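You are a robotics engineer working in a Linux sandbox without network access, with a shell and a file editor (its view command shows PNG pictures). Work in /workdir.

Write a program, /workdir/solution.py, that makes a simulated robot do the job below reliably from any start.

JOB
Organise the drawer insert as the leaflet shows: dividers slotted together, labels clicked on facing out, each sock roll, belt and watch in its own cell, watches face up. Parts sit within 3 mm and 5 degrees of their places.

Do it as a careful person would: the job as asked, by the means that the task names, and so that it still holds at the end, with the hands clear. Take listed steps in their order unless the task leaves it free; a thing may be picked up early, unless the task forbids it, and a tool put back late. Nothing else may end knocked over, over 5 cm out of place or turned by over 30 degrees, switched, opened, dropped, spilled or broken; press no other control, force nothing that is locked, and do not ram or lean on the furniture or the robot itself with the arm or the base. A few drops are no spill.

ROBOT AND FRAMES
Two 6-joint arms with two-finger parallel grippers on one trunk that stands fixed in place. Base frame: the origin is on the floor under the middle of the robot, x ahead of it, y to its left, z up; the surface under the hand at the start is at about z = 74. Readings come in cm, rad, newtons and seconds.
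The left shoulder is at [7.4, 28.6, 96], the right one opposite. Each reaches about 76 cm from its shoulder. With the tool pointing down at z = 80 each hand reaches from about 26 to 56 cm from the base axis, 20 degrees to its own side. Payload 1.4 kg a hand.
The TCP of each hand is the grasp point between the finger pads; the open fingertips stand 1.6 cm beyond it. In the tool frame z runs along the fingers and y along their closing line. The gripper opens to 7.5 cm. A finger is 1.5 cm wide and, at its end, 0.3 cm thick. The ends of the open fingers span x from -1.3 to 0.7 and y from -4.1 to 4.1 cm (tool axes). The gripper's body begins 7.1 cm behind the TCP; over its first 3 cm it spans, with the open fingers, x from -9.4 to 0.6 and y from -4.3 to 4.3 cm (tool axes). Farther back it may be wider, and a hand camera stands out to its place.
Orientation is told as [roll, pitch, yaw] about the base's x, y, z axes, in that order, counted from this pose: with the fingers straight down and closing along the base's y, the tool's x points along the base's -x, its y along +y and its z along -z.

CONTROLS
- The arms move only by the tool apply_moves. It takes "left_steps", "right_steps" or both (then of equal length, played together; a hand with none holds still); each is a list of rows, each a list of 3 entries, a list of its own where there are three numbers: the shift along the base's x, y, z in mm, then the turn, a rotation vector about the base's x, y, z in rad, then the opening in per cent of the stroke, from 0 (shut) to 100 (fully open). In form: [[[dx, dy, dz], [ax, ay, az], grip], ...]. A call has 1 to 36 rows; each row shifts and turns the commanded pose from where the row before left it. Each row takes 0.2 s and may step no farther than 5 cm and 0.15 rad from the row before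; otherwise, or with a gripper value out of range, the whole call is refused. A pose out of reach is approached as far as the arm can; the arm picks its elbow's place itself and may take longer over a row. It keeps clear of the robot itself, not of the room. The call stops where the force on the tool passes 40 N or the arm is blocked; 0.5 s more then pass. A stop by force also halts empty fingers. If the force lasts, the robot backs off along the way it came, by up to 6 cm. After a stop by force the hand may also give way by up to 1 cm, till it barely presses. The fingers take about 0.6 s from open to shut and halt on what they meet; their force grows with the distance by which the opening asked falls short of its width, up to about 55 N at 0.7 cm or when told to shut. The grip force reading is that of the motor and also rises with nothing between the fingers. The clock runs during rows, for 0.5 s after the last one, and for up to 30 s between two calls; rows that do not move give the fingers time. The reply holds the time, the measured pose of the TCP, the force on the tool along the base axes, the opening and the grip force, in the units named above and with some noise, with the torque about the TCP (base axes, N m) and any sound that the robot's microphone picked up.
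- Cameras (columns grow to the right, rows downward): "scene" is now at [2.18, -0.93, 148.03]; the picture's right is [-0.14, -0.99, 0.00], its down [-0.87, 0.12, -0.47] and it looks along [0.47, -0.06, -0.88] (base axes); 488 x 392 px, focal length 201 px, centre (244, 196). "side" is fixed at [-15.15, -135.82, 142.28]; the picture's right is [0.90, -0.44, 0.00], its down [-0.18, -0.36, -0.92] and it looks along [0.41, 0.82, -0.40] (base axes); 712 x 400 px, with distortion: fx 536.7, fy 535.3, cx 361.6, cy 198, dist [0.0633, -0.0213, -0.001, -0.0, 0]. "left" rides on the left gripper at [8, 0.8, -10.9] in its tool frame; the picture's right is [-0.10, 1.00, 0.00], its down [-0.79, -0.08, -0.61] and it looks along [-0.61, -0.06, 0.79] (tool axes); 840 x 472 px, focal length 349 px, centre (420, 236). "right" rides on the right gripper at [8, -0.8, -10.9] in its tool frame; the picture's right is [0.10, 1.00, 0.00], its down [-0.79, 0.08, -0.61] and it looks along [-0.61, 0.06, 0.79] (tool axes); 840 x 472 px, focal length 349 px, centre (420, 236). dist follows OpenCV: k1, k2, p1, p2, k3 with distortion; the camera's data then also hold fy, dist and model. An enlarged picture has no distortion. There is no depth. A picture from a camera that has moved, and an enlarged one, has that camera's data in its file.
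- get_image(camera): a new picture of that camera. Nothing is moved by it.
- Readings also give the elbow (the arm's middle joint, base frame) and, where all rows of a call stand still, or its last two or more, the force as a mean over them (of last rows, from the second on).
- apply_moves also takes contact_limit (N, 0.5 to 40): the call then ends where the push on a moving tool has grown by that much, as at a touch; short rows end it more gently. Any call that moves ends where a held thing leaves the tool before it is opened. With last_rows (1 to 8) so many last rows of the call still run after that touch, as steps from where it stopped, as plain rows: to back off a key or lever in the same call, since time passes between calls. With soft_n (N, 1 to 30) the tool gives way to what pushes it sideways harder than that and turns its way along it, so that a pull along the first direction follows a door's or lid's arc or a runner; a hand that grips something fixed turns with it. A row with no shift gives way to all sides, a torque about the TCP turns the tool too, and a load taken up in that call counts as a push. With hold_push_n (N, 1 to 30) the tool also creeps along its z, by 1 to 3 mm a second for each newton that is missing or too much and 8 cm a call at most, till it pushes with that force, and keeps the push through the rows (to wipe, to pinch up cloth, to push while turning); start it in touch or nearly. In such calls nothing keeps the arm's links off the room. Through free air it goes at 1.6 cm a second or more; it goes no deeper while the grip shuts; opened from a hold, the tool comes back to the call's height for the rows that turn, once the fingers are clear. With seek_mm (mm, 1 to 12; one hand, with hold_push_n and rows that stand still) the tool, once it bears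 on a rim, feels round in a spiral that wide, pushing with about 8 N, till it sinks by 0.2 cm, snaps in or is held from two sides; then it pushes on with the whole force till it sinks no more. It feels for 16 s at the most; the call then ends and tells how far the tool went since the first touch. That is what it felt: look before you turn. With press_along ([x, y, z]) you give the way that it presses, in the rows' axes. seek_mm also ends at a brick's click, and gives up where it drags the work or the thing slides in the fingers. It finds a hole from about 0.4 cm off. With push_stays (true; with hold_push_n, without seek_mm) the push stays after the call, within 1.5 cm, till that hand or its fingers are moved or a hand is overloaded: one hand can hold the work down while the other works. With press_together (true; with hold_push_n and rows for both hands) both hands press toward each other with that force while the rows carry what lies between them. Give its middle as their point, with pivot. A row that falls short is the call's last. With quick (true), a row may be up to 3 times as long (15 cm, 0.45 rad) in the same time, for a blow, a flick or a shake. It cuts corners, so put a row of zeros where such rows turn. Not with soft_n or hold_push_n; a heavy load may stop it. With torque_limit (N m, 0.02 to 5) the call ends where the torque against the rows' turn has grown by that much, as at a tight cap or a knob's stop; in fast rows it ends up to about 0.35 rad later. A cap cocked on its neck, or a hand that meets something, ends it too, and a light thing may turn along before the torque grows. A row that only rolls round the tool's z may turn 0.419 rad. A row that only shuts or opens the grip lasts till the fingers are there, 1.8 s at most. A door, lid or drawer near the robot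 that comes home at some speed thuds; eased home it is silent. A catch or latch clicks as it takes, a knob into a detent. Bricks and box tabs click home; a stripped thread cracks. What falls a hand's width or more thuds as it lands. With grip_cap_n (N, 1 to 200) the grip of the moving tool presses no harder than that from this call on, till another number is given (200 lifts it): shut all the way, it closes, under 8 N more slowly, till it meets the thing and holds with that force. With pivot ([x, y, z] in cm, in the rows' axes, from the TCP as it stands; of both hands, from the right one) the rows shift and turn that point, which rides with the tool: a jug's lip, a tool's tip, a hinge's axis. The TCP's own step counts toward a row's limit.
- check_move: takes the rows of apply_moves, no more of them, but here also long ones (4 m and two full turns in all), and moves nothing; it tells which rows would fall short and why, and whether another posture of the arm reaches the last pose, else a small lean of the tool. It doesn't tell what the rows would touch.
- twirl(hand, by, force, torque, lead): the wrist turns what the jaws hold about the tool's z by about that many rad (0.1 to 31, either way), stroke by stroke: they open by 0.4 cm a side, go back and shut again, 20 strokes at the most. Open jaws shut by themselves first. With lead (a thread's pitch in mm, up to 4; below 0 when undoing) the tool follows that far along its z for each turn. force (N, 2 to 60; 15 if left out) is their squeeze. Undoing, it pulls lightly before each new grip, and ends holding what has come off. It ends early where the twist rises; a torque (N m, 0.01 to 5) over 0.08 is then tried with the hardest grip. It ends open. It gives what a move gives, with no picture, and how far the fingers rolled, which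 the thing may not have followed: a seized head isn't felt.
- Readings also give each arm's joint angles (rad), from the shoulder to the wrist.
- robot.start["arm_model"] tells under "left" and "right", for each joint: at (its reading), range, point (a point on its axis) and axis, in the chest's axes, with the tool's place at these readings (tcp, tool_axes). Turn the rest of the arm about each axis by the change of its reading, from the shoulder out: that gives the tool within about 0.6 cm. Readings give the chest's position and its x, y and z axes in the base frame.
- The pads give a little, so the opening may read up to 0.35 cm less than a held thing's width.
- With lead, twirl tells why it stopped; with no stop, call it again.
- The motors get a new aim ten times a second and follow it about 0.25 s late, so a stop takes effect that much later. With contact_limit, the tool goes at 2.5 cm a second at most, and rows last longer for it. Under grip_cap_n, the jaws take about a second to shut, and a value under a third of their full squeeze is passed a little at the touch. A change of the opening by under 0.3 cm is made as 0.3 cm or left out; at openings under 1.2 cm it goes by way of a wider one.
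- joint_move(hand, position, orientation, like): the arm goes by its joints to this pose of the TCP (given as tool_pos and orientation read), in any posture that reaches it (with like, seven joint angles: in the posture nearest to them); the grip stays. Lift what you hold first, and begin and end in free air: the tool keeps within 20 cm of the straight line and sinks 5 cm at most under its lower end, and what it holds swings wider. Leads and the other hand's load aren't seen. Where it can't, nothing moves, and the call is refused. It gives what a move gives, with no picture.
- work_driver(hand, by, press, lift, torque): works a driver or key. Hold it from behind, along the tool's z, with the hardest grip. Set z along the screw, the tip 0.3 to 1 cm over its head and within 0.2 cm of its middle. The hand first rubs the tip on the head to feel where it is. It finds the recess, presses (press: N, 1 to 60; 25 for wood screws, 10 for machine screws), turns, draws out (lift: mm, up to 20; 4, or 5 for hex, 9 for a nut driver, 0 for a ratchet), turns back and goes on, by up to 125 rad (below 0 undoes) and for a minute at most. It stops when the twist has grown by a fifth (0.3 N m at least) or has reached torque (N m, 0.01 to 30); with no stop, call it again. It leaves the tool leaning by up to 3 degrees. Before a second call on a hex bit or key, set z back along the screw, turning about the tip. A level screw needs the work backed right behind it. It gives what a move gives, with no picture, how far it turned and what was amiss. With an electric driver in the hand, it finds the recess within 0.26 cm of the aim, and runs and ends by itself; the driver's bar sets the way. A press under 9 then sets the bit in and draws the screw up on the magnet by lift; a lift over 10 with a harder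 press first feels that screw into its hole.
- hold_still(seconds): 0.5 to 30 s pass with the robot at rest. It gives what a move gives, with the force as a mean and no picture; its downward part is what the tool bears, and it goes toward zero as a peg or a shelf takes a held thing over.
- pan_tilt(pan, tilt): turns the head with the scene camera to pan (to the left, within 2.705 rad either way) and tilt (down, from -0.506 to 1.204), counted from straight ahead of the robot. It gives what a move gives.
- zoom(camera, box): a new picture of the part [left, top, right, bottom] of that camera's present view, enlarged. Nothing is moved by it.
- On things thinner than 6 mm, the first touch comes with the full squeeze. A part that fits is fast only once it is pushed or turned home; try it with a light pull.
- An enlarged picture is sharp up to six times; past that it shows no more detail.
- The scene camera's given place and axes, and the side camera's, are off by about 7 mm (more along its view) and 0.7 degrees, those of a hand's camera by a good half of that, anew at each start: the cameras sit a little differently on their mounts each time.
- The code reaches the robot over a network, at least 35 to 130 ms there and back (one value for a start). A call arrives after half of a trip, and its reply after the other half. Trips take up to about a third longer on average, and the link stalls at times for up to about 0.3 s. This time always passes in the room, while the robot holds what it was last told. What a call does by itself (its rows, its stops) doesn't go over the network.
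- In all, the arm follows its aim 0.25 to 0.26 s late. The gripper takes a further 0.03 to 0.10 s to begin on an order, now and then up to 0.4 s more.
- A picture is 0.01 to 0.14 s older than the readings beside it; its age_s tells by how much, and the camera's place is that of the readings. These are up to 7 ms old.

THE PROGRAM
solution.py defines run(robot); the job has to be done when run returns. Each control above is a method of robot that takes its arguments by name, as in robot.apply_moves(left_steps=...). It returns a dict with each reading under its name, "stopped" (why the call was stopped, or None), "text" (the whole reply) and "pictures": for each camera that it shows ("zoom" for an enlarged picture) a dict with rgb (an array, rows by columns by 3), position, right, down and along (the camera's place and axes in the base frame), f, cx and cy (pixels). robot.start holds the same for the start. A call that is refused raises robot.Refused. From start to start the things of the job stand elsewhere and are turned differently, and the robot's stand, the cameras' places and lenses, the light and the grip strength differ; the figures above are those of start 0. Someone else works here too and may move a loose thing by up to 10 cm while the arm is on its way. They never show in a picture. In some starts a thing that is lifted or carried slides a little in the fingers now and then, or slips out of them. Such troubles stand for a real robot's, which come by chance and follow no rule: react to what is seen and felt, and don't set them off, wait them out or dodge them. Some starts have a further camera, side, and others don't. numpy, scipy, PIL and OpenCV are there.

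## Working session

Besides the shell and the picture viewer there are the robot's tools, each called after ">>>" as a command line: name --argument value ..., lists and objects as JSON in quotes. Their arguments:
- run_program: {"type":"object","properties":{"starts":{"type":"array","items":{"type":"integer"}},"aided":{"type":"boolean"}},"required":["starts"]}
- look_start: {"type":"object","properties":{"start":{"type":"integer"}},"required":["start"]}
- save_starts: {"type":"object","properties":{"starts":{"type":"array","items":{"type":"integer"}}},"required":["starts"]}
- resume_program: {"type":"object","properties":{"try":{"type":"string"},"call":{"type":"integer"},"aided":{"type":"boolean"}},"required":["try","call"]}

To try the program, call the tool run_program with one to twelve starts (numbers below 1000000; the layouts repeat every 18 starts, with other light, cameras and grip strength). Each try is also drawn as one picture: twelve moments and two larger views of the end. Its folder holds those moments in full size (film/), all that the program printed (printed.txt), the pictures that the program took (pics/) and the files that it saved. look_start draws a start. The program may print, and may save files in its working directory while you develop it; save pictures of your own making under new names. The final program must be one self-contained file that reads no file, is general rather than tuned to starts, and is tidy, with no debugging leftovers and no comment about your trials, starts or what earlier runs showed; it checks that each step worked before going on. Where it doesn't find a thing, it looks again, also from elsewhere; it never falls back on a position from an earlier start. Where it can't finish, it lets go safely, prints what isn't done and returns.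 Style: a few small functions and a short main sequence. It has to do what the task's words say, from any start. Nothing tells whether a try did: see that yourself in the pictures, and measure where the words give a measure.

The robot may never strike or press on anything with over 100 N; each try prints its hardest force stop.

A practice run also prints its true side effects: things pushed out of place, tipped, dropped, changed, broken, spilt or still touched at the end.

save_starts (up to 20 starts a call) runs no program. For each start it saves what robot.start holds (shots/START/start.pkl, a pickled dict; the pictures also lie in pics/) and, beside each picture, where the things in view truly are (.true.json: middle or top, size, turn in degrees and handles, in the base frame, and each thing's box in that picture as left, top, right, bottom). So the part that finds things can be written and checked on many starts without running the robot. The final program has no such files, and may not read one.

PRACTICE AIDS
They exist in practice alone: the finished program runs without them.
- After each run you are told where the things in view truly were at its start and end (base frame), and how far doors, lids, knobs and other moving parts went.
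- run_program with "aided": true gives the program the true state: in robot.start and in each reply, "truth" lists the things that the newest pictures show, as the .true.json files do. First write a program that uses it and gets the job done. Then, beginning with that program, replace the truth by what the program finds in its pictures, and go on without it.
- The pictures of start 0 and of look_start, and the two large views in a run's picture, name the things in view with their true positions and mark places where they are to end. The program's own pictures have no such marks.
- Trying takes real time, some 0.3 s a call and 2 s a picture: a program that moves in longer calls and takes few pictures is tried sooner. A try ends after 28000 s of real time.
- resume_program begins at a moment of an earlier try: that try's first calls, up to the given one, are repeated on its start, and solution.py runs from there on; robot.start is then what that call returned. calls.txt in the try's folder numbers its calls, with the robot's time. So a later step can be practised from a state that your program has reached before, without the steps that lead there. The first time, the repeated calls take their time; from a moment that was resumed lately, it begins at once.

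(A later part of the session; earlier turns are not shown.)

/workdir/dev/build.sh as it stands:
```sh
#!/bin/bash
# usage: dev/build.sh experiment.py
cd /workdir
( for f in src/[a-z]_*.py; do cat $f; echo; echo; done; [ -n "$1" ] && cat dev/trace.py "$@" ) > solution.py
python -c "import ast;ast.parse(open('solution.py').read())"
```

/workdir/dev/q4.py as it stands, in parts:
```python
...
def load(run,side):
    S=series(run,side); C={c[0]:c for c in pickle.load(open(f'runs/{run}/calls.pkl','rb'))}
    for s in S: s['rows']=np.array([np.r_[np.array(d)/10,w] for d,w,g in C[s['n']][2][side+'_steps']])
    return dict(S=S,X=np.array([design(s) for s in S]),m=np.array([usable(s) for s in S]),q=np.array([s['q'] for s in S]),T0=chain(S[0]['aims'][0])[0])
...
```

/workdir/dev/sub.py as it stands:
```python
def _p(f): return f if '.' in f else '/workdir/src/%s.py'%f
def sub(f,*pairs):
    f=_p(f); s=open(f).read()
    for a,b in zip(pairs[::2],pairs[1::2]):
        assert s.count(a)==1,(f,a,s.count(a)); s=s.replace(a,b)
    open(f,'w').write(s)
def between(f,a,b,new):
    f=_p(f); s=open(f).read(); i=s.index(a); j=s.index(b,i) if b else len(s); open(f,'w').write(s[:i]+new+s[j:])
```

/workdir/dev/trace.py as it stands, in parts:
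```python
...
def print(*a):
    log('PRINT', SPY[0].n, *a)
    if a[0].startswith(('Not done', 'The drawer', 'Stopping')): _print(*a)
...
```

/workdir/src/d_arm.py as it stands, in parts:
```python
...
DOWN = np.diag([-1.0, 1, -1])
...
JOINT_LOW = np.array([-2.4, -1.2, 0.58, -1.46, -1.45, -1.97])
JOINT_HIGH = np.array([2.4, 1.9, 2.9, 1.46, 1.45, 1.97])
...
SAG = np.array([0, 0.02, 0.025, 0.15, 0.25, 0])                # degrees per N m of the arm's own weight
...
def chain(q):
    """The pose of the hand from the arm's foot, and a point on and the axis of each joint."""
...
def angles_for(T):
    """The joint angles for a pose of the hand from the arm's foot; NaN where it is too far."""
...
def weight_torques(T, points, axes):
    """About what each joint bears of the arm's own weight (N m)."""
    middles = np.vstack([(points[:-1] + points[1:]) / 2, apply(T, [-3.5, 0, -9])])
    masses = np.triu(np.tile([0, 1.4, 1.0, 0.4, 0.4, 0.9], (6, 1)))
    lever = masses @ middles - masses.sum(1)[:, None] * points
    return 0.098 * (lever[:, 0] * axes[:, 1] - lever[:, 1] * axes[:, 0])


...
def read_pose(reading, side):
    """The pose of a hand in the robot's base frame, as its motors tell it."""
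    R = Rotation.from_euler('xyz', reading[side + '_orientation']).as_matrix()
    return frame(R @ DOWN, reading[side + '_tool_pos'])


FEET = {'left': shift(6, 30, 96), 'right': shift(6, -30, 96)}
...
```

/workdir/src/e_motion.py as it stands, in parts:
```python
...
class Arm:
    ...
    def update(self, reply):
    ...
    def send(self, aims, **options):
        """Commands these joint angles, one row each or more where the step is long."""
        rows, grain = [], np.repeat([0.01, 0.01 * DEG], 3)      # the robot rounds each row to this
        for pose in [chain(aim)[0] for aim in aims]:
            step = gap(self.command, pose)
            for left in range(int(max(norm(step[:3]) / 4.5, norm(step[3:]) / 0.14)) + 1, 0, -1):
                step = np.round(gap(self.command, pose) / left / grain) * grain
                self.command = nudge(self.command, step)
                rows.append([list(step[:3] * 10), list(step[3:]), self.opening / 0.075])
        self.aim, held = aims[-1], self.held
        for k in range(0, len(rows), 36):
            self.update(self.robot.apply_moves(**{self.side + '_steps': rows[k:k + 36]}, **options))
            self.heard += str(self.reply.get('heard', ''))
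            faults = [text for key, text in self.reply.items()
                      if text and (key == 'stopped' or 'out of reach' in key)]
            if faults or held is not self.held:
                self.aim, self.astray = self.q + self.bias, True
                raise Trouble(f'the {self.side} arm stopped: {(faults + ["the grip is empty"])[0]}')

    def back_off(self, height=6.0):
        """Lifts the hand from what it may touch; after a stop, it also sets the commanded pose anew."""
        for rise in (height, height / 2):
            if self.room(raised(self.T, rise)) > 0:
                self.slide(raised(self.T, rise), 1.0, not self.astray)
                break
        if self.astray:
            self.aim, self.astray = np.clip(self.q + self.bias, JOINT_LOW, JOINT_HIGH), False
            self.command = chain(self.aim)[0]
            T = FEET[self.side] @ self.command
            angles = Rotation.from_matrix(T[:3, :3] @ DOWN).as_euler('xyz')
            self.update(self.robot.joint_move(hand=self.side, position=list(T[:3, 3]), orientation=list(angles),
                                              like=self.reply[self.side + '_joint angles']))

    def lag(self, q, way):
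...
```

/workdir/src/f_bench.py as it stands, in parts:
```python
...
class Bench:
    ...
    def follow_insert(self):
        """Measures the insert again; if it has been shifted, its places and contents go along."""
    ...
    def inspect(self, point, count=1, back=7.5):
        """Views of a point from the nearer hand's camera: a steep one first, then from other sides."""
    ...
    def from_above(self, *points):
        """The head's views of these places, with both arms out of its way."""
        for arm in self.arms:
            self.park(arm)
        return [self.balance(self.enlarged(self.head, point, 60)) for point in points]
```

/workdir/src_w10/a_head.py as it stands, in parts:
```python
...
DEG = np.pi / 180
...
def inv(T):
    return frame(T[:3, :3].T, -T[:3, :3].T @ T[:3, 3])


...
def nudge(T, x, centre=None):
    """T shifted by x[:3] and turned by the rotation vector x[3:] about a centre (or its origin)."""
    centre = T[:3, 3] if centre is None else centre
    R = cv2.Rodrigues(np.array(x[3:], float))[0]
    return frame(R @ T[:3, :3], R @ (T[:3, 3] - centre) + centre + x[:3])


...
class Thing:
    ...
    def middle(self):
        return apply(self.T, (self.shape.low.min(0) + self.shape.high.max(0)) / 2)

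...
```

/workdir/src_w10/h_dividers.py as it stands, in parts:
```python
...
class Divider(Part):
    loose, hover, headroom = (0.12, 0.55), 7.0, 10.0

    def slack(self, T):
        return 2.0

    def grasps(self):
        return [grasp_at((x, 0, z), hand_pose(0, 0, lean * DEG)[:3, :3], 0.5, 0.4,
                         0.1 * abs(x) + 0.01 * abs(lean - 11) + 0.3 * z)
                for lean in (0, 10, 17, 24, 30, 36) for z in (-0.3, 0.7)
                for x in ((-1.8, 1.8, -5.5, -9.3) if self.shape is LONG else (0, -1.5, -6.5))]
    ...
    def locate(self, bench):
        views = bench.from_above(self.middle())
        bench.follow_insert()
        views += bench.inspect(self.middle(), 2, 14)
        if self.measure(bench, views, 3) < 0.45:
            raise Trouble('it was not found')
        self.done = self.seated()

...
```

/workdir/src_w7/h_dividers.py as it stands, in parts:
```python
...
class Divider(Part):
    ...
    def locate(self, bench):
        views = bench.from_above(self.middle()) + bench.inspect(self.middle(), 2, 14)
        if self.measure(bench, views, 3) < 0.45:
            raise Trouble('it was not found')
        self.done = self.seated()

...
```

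```bash
cd /workdir; grep -E "^PRINT" runs/0{23,24,25,26,27,28,29,30,31,33}*/log.txt | grep -i -E "left the tool|grip is empty|practice" | sed -E 's/log.txt:PRINT//; s/: the (left|right) arm stopped//' | cut -c6-70 | paste - - | column -t -s$'\t'; grep -B6 -A10 -h -E "^TROUBLE.*divider.*held thing" runs/0{26,27,28,29,30,31,33}*/log.txt | cut -c1-190
```

```text
look 51 right share 0.74 at [ -3.9  -37.42  24.81] moved [ 0.05 -0.1  -0.03] [0.07 0.17 0.05] t 0.1
look 54 left share 0.69 at [-0.41 20.4   9.48] moved [ 0.01 -0.02 -0.  ] [-0.03 -0.01 -0.01] t 0.1
  measure back long divider (0.75, array([-0.11, -0.02,  0.05]), array([-0.1, -0.2,  0. ])) (0.65, array([-0.11, -0.02,  0.05]), array([-0.1, -0.2,  0. ]))
  picked 59 width 0.32 of 0.4 force 51.0 [-0.02 -0.01  0.02]
# 60 apply_moves ['stopped in row 9 (left hand): the held thing left the tool; the commanded pose is now the measured one']
PRINT 60 back long divider: the left arm stopped: stopped in row 9 (left hand): the held thing left the tool; the commanded pose is now the measured one
TROUBLE 60 back long divider the left arm stopped: stopped in row 9 (left hand): the held thing left the tool; the commanded pose is now the measured one
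  insert 0.88 [ 0.02 -0.01  0.  ]
look 70 left share 0.79 at [ 2.04 25.5  15.12] moved [0.05 0.02 0.06] [-0.05 -0.17  0.06] t 0.2
look 72 left share 0.70 at [-3.53 22.67 14.72] moved [-0.02 -0.01 -0.04] [0.04 0.05 0.05] t 0.1
  measure back long divider (0.63, array([-0.14,  0.03, -0.04]), array([0. , 0.1, 0.2])) (0.63, array([-0.87,  0.03, -0.06]), array([0. , 0.4, 0.2]))
MOVE back long divider 72 left 0.4 from [ 1.75 20.49  2.01] [yaw 0 lean 24] to [4.  0.  2.8] [yaw -90 lean 24] slot_divider t 195.8
look 75 right share 0.69 at [ -4.35 -37.44  24.96] moved [ 0.05 -0.02  0.09] [-0.1   0.   -0.01] t 0.1
look 78 left share 0.68 at [ 2.98 20.63  9.55] moved [-0.04  0.   -0.01] [-0.02  0.03 -0.03] t 0.1
  measure back long divider (0.68, array([-0.06, -0.01,  0.02]), array([-0.1,  0.1,  0. ])) (0.73, array([-0.79, -0.02, -0.03]), array([-0. ,  0.9,  0.2]))
  picked 84 width 0.32 of 0.4 force 50.8 [ 0.05 -0.01  0.02]
  insert 0.86 [ 0.01 -0.    0.01]
--
MOVE front long divider 112 left 0.4 from [ 2.  24.3  2. ] [yaw -0 lean 10] to [-4.   0.   2.8] [yaw -90 lean 10] slot_divider t 255.7
look 115 left share 0.76 at [-0.16 24.28  9.72] moved [-0.03 -0.02  0.01] [ 0.03 -0.   -0.04] t 0.1
  measure front long divider (0.75, array([-0.06, -0.02,  0.04]), array([-0. ,  0.1,  0.1])) (0.4, array([-0.48, -0.02,  0.27]), array([-0.1, -0.6,  0.2]))
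  picked 124 width 0.32 of 0.4 force 50.8 [-0.05 -0.05  0.  ]
# 125 apply_moves ['stopped in row 7 (left hand): the held thing left the tool; the commanded pose is now the measured one']
PRINT 125 front long divider: the left arm stopped: stopped in row 7 (left hand): the held thing left the tool; the commanded pose is now the measured one
TROUBLE 125 front long divider the left arm stopped: stopped in row 7 (left hand): the held thing left the tool; the commanded pose is now the measured one
  insert 0.85 [ 0.01 -0.01  0.01]
look 135 left share 0.83 at [ 0.79 29.07 15.24] moved [-0.01 -0.02  0.03] [-0.09 -0.07 -0.03] t 0.1
look 137 left share 0.64 at [-3.7  24.99 14.87] moved [0.02 0.   0.01] [ 0.05 -0.01  0.02] t 0.1
  measure front long divider (0.83, array([-0.27,  0.09, -0.09]), array([-0.1,  0.1, -0.1]))
MOVE front long divider 137 left 0.4 from [ 1.67 24.32  1.95] [yaw -0 lean 17] to [-4.   0.   2.8] [yaw -90 lean 17] slot_divider t 308.0
look 140 right share 0.70 at [ -4.44 -37.56  25.06] moved [ 0.01  0.   -0.03] [-0.02  0.12  0.01] t 0.1
look 143 left share 0.74 at [ 2.91 24.46  9.53] moved [-0.04  0.01 -0.01] [-0.01  0.05  0.01] t 0.1
  measure front long divider (0.76, array([-0.09, -0.02,  0.09]), array([-0. ,  0.1,  0. ])) (0.43, array([-0.47, -0.03,  0.26]), array([-0. , -0.3,  0.1]))
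  picked 148 width 0.32 of 0.4 force 51.2 [ 0.06 -0.01  0.03]
  insert 0.89 [ 0.01 -0.01 -0.  ]bash: column: command not found
grep: runs/024*/log.txt: No such file or directory
grep: runs/025*/log.txt: No such file or directory
```

```bash
cd /workdir; for d in runs/0{26,27,28,29,30,31,33}*; do n=$(grep -c -E "^PRINT.*(left the tool|grip is empty)" $d/log.txt); p=$(grep -c -i -E "practice|^DROP" $d/log.txt); [ $n -gt 0 ] && echo "$d slips $n practice $p; $(tail -1 $d/printed.txt | cut -c1-80)"; done; ls -d runs/0{26,27,28,29,30,31,33}* | cut -d_ -f1 | uniq -c; cat dev/x12.py
```

```text
runs/027_start37 slips 5 practice 0; dev time limit
runs/027_start47 slips 2 practice 0; dev time limit
runs/029_start54 slips 1 practice 15; dev time limit
runs/029_start55 slips 2 practice 15; dev time limit
runs/029_start56 slips 1 practice 12; dev time limit
runs/029_start57 slips 1 practice 27; dev time limit
runs/029_start61 slips 1 practice 18; dev time limit
runs/029_start62 slips 2 practice 15; dev time limit
runs/029_start64 slips 1 practice 24; dev time limit
runs/029_start66 slips 1 practice 6; dev time limit
runs/030_start72 slips 1 practice 24; dev time limit
runs/030_start80 slips 1 practice 6; 
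runs/030_start81 slips 3 practice 24; dev time limit
runs/031_start85 slips 1 practice 0; Not done: pink sock, gold watch
runs/031_start86 slips 1 practice 0; The drawer insert is organised.
runs/031_start88 slips 1 practice 0; The drawer insert is organised.
runs/031_start90 slips 1 practice 0; The drawer insert is organised.
runs/031_start91 slips 1 practice 0; Not done: pink label
     12 runs/026
     12 runs/027
      1 runs/028
     12 runs/029
     12 runs/030
     12 runs/031
     12 runs/033
def organise(bench):
    prepare(bench)
    if not (do_step(bench, bench.dividers[:2]) and do_step(bench, bench.dividers[2:])):
        raise Trouble('without all dividers there are no cells to fill')
    bench.insert.shape = SHADED_INSERT
    global DR; DR = np.random.default_rng(int(abs(bench.head.T[0, 3]) * 1e4))
    do_step(bench, [bench.items[k] for k in DR.permutation(12)])
_deliver = deliver
def deliver(bench, arm, spot, tries=4):
    part = arm.held
    if isinstance(part, Item) and tries == 4 and not hasattr(part, 'dropped'):
        part.dropped = True
        if DR.random() < {'watch': 1, 'belt': 0.7, 'sock': 0.4}[part.kind]:
            mode = DR.choice(3, p=[0.5, 0.25, 0.25]); hover = shift(z=part.hover) @ spot.put @ inv(arm.hold)
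            T = arm.T if mode == 0 else shift(*DR.normal(size=2) * 1.5) @ hover if mode == 1 else shift(0, -DR.uniform(3, 14), 0.5) @ hover
            if mode and bench.fits(arm, T, 0.3): bench.travel(arm, T)
            for _ in range(6):
                T = nudge(arm.T, np.r_[0, 0, 0, arm.T[:3, 1] * DR.uniform(25 if mode == 0 else 0, 70) * DR.choice([-1, 1]) * DEG], part.middle())
                if bench.fits(arm, T, 0.3): bench.travel(arm, T, 0.3); break
            log('DROP', bench.robot.n, part.name, mode, part.middle(), round(part.tilt()))
            arm.held = None; arm.grip(7.5)
            raise Trouble('dropped for practice')
    return _deliver(bench, arm, spot, tries)
LIMIT = 3400
run = traced(run)
```

```bash
cd /workdir; diff src_w10/e_motion.py src/e_motion.py; grep -n "command" src/*.py; cat dev/trace.py
```

```text
39c39,40
<         self.q = self.aim = angles_for(inv(FEET[side]) @ read_pose(robot.start, side))
---
>         self.command = inv(FEET[side]) @ read_pose(robot.start, side)
>         self.q = self.aim = angles_for(self.command)
41c42
<         self.drag = np.array([0.25, 0.8, 0.45, 0.55, 0.55, 0.4]) * DEG
---
>         self.drag = np.array([0.19, 0.32, 0.36, 0.47, 0.4, 0.3]) * DEG
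76,80c77,83
<         rows, poses = [], [chain(aim)[0] for aim in [self.aim] + list(aims)]
<         for A, B in zip(poses, poses[1:]):
<             step = gap(A, B)
<             n = int(max(norm(step[:3]) / 4.5, norm(step[3:]) / 0.14)) + 1
<             rows += [[list(step[:3] * 10 / n), list(step[3:] / n), self.opening / 0.075]] * n
---
>         rows, grain = [], np.repeat([0.01, 0.01 * DEG], 3)      # the robot rounds each row to this
>         for pose in [chain(aim)[0] for aim in aims]:
>             step = gap(self.command, pose)
>             for left in range(int(max(norm(step[:3]) / 4.5, norm(step[3:]) / 0.14)) + 1, 0, -1):
>                 step = np.round(gap(self.command, pose) / left / grain) * grain
>                 self.command = nudge(self.command, step)
>                 rows.append([list(step[:3] * 10), list(step[3:]), self.opening / 0.075])
99c102,103
<             T = FEET[self.side] @ chain(self.aim)[0]
---
>             self.command = chain(self.aim)[0]
>             T = FEET[self.side] @ self.command
103a108,112
>     def lag(self, q, way):
>         """By how much joints that move these ways stay behind their aims, from friction and weight."""
>         load = weight_torques(*chain(q)) * DEG
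>         return self.bias - SAG * load + (self.drag + LOAD_FRICTION * abs(load)) * way
> 
110c119
<             aims.append(at + np.where(way, self.bias + self.drag * way, lead))
---
>             aims.append(at + np.where(way, self.lag(at, way), lead))
115,116c124,125
<             self.bias = self.bias + np.where(stuck, 0.07 * DEG * way, 0.25 * short)
<             self.drag = np.maximum(self.drag + 0.08 * short * way, 0.1 * DEG)
---
>             self.bias = 0.9 * self.bias + np.where(stuck, 0.06 * DEG * way, 0.12 * short)
>             self.drag = np.maximum(self.drag + 0.04 * short * way, 0.1 * DEG)
139,142c148,152
<         self.slide(T, 0.7, False)
<         if self.T[2, 3] > T[2, 3] + 0.6:
<             raise Trouble('the hand has caught on something')
<         self.settle(T, within, tries=5)
---
>         for _ in range(2):
>             self.slide(T, 0.7, False)
>             if self.T[2, 3] < T[2, 3] + 0.6:
>                 return self.settle(T, within, tries=5)
>         raise Trouble('the hand has caught on something')
155c165
<         goal = q + self.bias + torques / STIFFNESS + self.drag * np.tanh(torques / STIFFNESS / DEG)
---
>         goal = q + torques / STIFFNESS + self.lag(q, np.tanh(torques / STIFFNESS / DEG))
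src/e_motion.py:39:        self.command = inv(FEET[side]) @ read_pose(robot.start, side)
src/e_motion.py:40:        self.q = self.aim = angles_for(self.command)
src/e_motion.py:79:            step = gap(self.command, pose)
src/e_motion.py:81:                step = np.round(gap(self.command, pose) / left / grain) * grain
src/e_motion.py:82:                self.command = nudge(self.command, step)
src/e_motion.py:95:        """Lifts the hand from what it may touch; after a stop, it also sets the commanded pose anew."""
src/e_motion.py:102:            self.command = chain(self.aim)[0]
src/e_motion.py:103:            T = FEET[self.side] @ self.command


# ---- dev only
import pickle, time, traceback, io
np.set_printoptions(precision=2, suppress=True, linewidth=170)
LOGF = open('log.txt', 'w')
_print = print
def log(*a): _print(*a, file=LOGF, flush=True)
def print(*a):
    log('PRINT', SPY[0].n, *a)
    if a[0].startswith(('Not done', 'The drawer', 'Stopping')): _print(*a)
LIMIT = 4200
class TimeUp(BaseException): pass
def describe(T):
    R = T[:3, :3]; return '[yaw %.0f lean %.0f]' % (np.arctan2(-R[0, 1], R[1, 1]) / DEG, np.sign(-R[2, 0]) * np.arccos(min(1, -R[2, 2])) / DEG)
SPY = []
class Spy:
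    def __init__(s, robot): s._r, s.start, s.Refused, s.n, s.calls = robot, robot.start, robot.Refused, 0, []; SPY.append(s)
    def __getattr__(s, name):
        f = getattr(s._r, name)
        def g(**kw):
            r = f(**kw); s.n += 1
            extra = [str(v)[:200] for k, v in r.items() if ('reach' in k or k in ('stopped', 'heard')) and v]
            if extra: log('#', s.n, name, extra)
            s.calls.append((s.n, name, kw, {k: v for k, v in r.items() if k != 'pictures'}))
            if r.get('time', 0) > LIMIT: raise TimeUp
            return r
        return g
VIEWS = []
def keep(b, tag, view, things=None):
    if not hasattr(view, 'jpg'): view.jpg = cv2.imencode('.jpg', view.image.clip(0, 255).astype(np.uint8), [1, 85])[1]
    VIEWS.append((SPY[0].n, tag, view.T.copy(), view.f, view.centre, view.jpg, [(t.name, t.T.copy()) for t in (things or [])],
                  [(t.T.copy(), [c for c, _ in t.shape.solids]) for t in view.cover]))
_look = Bench.look
def look(s, arm, *a, **k):
    T = arm.T; t = time.process_time(); v = _look(s, arm, *a, **k)
    log('look', s.robot.n, arm.side, 'share %.2f' % v.share, 'at', arm.T[:3, 3], 'moved', gap(T, arm.T)[:3], gap(T, arm.T)[3:] / DEG, 't %.1f' % (time.process_time() - t))
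    keep(s, 'look', v, s.things(*s.kit, UNSEEN)); return v
Bench.look = look
class _P(pickle.Pickler):
    def persistent_id(s, o):
        if isinstance(o, Spy): return ('R',)
        if isinstance(o, type) and globals().get(o.__name__) is o: return ('G', o.__name__)
        if isinstance(o, (Shape, Thing)):
            for k, v in globals().items():
                if v is o and k.isupper(): return ('G', k)
                if isinstance(v, dict) and k.isupper():
                    for kk, vv in v.items():
                        if vv[0] is o: return ('D', k, kk)
        if isinstance(o, np.ndarray) and o.size > 100000: return ('N',)
def checkpoint(b, name):
    for a in b.arms: a.reply = {k: v for k, v in a.reply.items() if k != 'pictures'}
    f = io.BytesIO(); _P(f).dump(b)
    open('ck_%d_%s.pkl' % (b.robot.n, name), 'wb').write(f.getvalue()); log('checkpoint', name, b.robot.n); dump(b.robot)
def restore(robot, path):
    class U(pickle.Unpickler):
        def persistent_load(s, p): return robot if p[0] == 'R' else None if p[0] == 'N' else globals()[p[1]] if p[0] == 'G' else globals()[p[1]][p[2]][0]
    robot.n = int(path.split('/')[-1].split('_')[1])
    return U(open(path, 'rb')).load()
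def dump(spy): pickle.dump(spy.calls, open('calls.pkl', 'wb')); pickle.dump(VIEWS, open('views.pkl', 'wb'))
def traced(body):
    def run(robot):
        spy = Spy(robot)
        try: body(spy)
        except TimeUp: _print('dev time limit'); log('TIME UP')
        except Exception: _print(traceback.format_exc()[-1000:]); log(traceback.format_exc())
        dump(spy)
    return run
```

```bash
cd /workdir; cat src/d_arm.py | sed -n 1,75p; cat dev/lib.py | head -20; cat > dev/s1.py <<'E'
exec(open('/workdir/dev/lib.py').read())
import glob, pickle
for f in sorted(glob.glob('runs/03[01]*/calls.pkl') + glob.glob('runs/02[79]*/calls.pkl')):
    calls = pickle.load(open(f, 'rb'))
    for i, (n, name, kw, r) in enumerate(calls):
        if r.get('stopped') and name == 'apply_moves':
            side = 'left' if 'left_steps' in kw else 'right'
            P = inv(FEET[side]) @ read_pose(r, side); q0 = angles_for(P); C = P; out = []
            for m, nm, k, rr in calls[i+1:i+5]:
                if nm != 'apply_moves' or side + '_steps' not in k or rr.get('stopped'): break
                for row in k[side + '_steps']: C = nudge(C, np.r_[np.array(row[0]) / 10, row[1]])
                q = angles_for(inv(FEET[side]) @ read_pose(rr, side))
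                out.append(((angles_for(C) - q) / DEG)[1:4].round(1))
            print(f[5:18], n, r['stopped'][29:55], 'sag', (-SAG * weight_torques(*chain(q0)))[1:4].round(1), *out[:2])
E
timeout 300 python dev/s1.py | head -30
```

```text
# ---------------------------------------------------------------- the arms

DOWN = np.diag([-1.0, 1, -1])
UPPER_ARM, FOREARM, WRIST, HAND = 26.4, np.array([24.5, 0, 6]), 7.4, np.array([-4.4, 0, -16.63])
JOINT_LOW = np.array([-2.4, -1.2, 0.58, -1.46, -1.45, -1.97])
JOINT_HIGH = np.array([2.4, 1.9, 2.9, 1.46, 1.45, 1.97])
TUCKED = np.array([0.1, 1.7, 1.1])       # shoulder, elbow and wrist that hold the hand high and near
STIFFNESS = np.array([80, 80, 80, 10, 10, 10])                 # N m per rad
SAG = np.array([0, 0.02, 0.025, 0.15, 0.25, 0])                # degrees per N m of the arm's own weight
LOAD_FRICTION = np.array([0, 0.045, 0, 0, 0.04, 0])


def hand_pose(p, yaw=0.0, pitch=0.0, roll=0.0):
    """A pose of the hand; it points down at first, and a pitch leans it the way it faces."""
    return frame(rz(yaw) @ ry(-pitch) @ rx(roll) @ DOWN, p)


def chain(q):
    """The pose of the hand from the arm's foot, and a point on and the axis of each joint."""
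    turned = rz(q[0])
    shoulder = 2 * turned[:, 0]
    elbow = shoulder + UPPER_ARM * (turned @ ry(q[1]))[:, 2]
    wrist = elbow + turned @ ry(q[1] + q[2] - np.pi / 2) @ FOREARM
    pitched = turned @ ry(q[1] + q[2] + q[3] - np.pi)
    knuckle = wrist - WRIST * pitched[:, 2]
    R = pitched @ rx(q[4]) @ rz(q[5])
    return (frame(R @ DOWN, knuckle + R @ HAND),
            np.array([0 * elbow, shoulder, elbow, wrist, knuckle, knuckle]),
            np.array([turned[:, 2], *[turned[:, 1]] * 3, pitched[:, 0], R[:, 2]]))


def angles_for(T):
    """The joint angles for a pose of the hand from the arm's foot; NaN where it is too far."""
    R = T[:3, :3] @ DOWN
    knuckle = T[:3, 3] - R @ HAND
    turn = np.arctan2(knuckle[1], knuckle[0])
    M = rz(-turn) @ R
    pitch = np.arctan2(M[0, 2], M[2, 2])
    r = np.hypot(*knuckle[:2]) - 2 + WRIST * np.sin(pitch)
    z = knuckle[2] + WRIST * np.cos(pitch)
    length = np.hypot(FOREARM[0], FOREARM[2])
    cos = (r * r + z * z - UPPER_ARM ** 2 - length ** 2) / (2 * UPPER_ARM * length)
    bend = np.arccos(cos) if abs(cos) <= 1 else np.nan
    shoulder = np.arctan2(r, z) - np.arctan2(length * np.sin(bend), UPPER_ARM + length * cos)
    elbow = bend + np.arctan2(FOREARM[2], FOREARM[0])
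    return np.array([turn, shoulder, elbow, np.pi + pitch - shoulder - elbow,
                     -np.arcsin(np.clip(M[1, 2], -1, 1)), np.arctan2(M[1, 0], M[1, 1])])


def weight_torques(T, points, axes):
    """About what each joint bears of the arm's own weight (N m)."""
    middles = np.vstack([(points[:-1] + points[1:]) / 2, apply(T, [-3.5, 0, -9])])
    masses = np.triu(np.tile([0, 1.4, 1.0, 0.4, 0.4, 0.9], (6, 1)))
    lever = masses @ middles - masses.sum(1)[:, None] * points
    return 0.098 * (lever[:, 0] * axes[:, 1] - lever[:, 1] * axes[:, 0])


USUAL = np.array([0, 0.5, 1.4, np.pi - 1.9, 0, 0])
USUAL_HAND = chain(USUAL)[0]


class Calibration:
    """Learns, picture by picture, where a hand and its camera truly are for the angles read."""
    SIGMA = np.r_[np.array([1, 1, 1, 4, 3, 4]) * DEG,    # zero of each joint
                  [1.0] * 3, [1.5 * DEG] * 3,            # foot of the arm
                  [0.1] * 3, [0.45 * DEG] * 3,           # length of the hand, turn of its camera
                  np.array([0, .1, .1, .5, .5, .5]) * DEG + 1e-6,    # sag under weight
                  [0.12 * DEG] * 6,                      # play, by the way a joint last moved
                  [0.4] * 3, 0.15]                       # trim of the readings, and its limit
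    NOISE = spread(0.03, 0.08)

    def __init__(self, foot, mount):
        self.foot, self.mount = foot, mount
        self.x, self.cov, self.sightings = np.zeros(34), np.eye(34), []

import sys,pickle,glob,json,time,os
os.chdir('/workdir'); sys.path.insert(0,'/workdir/dev')
for _f in sorted(glob.glob('/workdir/src/[a-y]_*.py')): exec(compile(open(_f).read(),_f,'exec'))
from show import pics,tile
from scipy.optimize import least_squares
np.set_printoptions(precision=2,suppress=True,linewidth=170)
def load_pic(path):
    p=json.load(open(path+'.json')); p['rgb']=cv2.imread(path+'.png')[:,:,::-1].copy(); return p
def overlay(view,movers,others=[],sc=1,col=(255,0,0),im=None,gamma=0.75):
    if im is None: im=cv2.resize((255*(view.image/255)**gamma).astype(np.uint8),None,fx=sc,fy=sc,interpolation=cv2.INTER_CUBIC)
    P=expected_edges(view,movers,others,3000)[0]
    for u in (view.pixel(P)+0.5)*sc-0.5: cv2.circle(im,tuple(int(x) for x in np.round(u*16)),11,col,-1,cv2.LINE_AA,4)
    return im
def render(view,things,k=2):
    W,H=view.size//k; uv=np.stack(np.meshgrid(np.arange(W),np.arange(H)),-1).reshape(-1,2)*float(k)
    return (np.exp(cast(view,things,uv)[1])-12).clip(0,255).reshape(H,W,3).astype(np.uint8)
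def views(run,want=lambda n,tag:True):
    out=[]
    for n,tag,T,f,c,jpg,things,*cov in pickle.load(open(glob.glob(f'runs/{run}*')[0]+'/views.pkl','rb')):
        if not want(n,tag): continue
027_start37/c 384 : the held thing left the  sag [-0.1 -0.1 -0.1] [-0.7 -0.8  0.6] [-0.7 -0.7  0.6]
027_start37/c 766 ): the held thing left the sag [-0.2 -0.1 -0. ] [-1.  -0.4  0.4] [-0.9 -0.4  0.3]
027_start37/c 826 : the held thing left the  sag [-0.1 -0.1 -0.1] [-0.8 -0.8  0.5] [-0.8 -0.7  0.3]
027_start37/c 861 : the held thing left the  sag [-0.2 -0.1 -0. ] [-1.2 -0.3  0.2] [-1.1 -0.2  0. ]
027_start47/c 60  the held thing left the t sag [-0.2 -0.1 -0.1] [ 0. -0. -0.] [-1.2 -0.3  0.3]
027_start47/c 125  the held thing left the t sag [-0.2 -0.1 -0. ] [ 0. -0.  0.] [-1.  -0.8  0.8]
029_start54/c 601 : the held thing left the  sag [-0.2 -0.1 -0.1] [ 0.  0. -0.] [-1.2 -0.4  0.6]
029_start55/c 1130 : the held thing left the  sag [-0.1 -0.1  0. ] [ 0.1 -0.1  0.1] [-0.7 -0.8  0.9]
029_start56/c 396 ): the held thing left the sag [-0.2 -0.1 -0. ] [-0. -0.  0.] [-1.1 -0.4  0.5]
029_start61/c 1013  the held thing left the t sag [-0.2 -0.1 -0.1] [ 0.  0. -0.] [-1.1 -0.3  0.3]
031_start85/c 595  the held thing left the t sag [-0.2 -0.1 -0.1] [-0.1  0.2 -0.2] [ 1.1 -1.3  1.1]
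031_start86/c 626 ): the held thing left the sag [-0.1 -0.1 -0. ] [-0.1  0.2 -0.1] [-1.1 -0.4  0.6]
031_start88/c 909  the held thing left the t sag [-0.3 -0.1  0. ] [ 0.  -0.1  0.1] [-1.  -0.6  0.6]
031_start90/c 795 ): the held thing left the sag [-0.2 -0.1 -0. ] [ 0.  0. -0.] [-1.  -0.1  0.2]
031_start91/c 752 : the held thing left the  sag [-0.3 -0.2 -0.1] [ 0.  -0.1  0.1] [-1.  -0.5  0.3]
```

```bash
cd /workdir; cp -r src src_w11; python - <<'E'
exec(open('dev/sub.py').read())
sub('e_motion', "                self.aim, self.astray = self.q + self.bias, True\n",
    "                self.aim, self.command, self.astray = self.q, chain(self.q)[0], True\n",
"""            self.aim, self.astray = np.clip(self.q + self.bias, JOINT_LOW, JOINT_HIGH), False
            self.command = chain(self.aim)[0]
            T = FEET[self.side] @ self.command
            angles = Rotation.from_matrix(T[:3, :3] @ DOWN).as_euler('xyz')
            self.update(self.robot.joint_move(hand=self.side, position=list(T[:3, 3]), orientation=list(angles),
                                              like=self.reply[self.side + '_joint angles']))
""",
"""            aim, self.astray = np.clip(self.q, JOINT_LOW, JOINT_HIGH), False
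            T = FEET[self.side] @ chain(aim)[0]
            angles = Rotation.from_matrix(T[:3, :3] @ DOWN).as_euler('xyz')
            with contextlib.suppress(self.robot.Refused):
                self.update(self.robot.joint_move(
                    hand=self.side, position=list(T[:3, 3]), orientation=list(angles),
                    like=self.reply[self.side + '_joint angles']))
                self.aim, self.command = aim, chain(aim)[0]
""")
sub('h_dividers', "    loose, hover, headroom = (0.12, 0.55), 7.0, 10.0\n", "    loose, hover, headroom, drags = (0.12, 0.55), 7.0, 10.0, 0\n",
"""        views = bench.from_above(self.middle())
        bench.follow_insert()
        views += bench.inspect(self.middle(), 2, 14)
""", """        views = bench.from_above(self.middle()) + bench.inspect(self.middle(), 2, 14)
""")
E
dev/build.sh dev/x6.py
```

```text
(no output)
```

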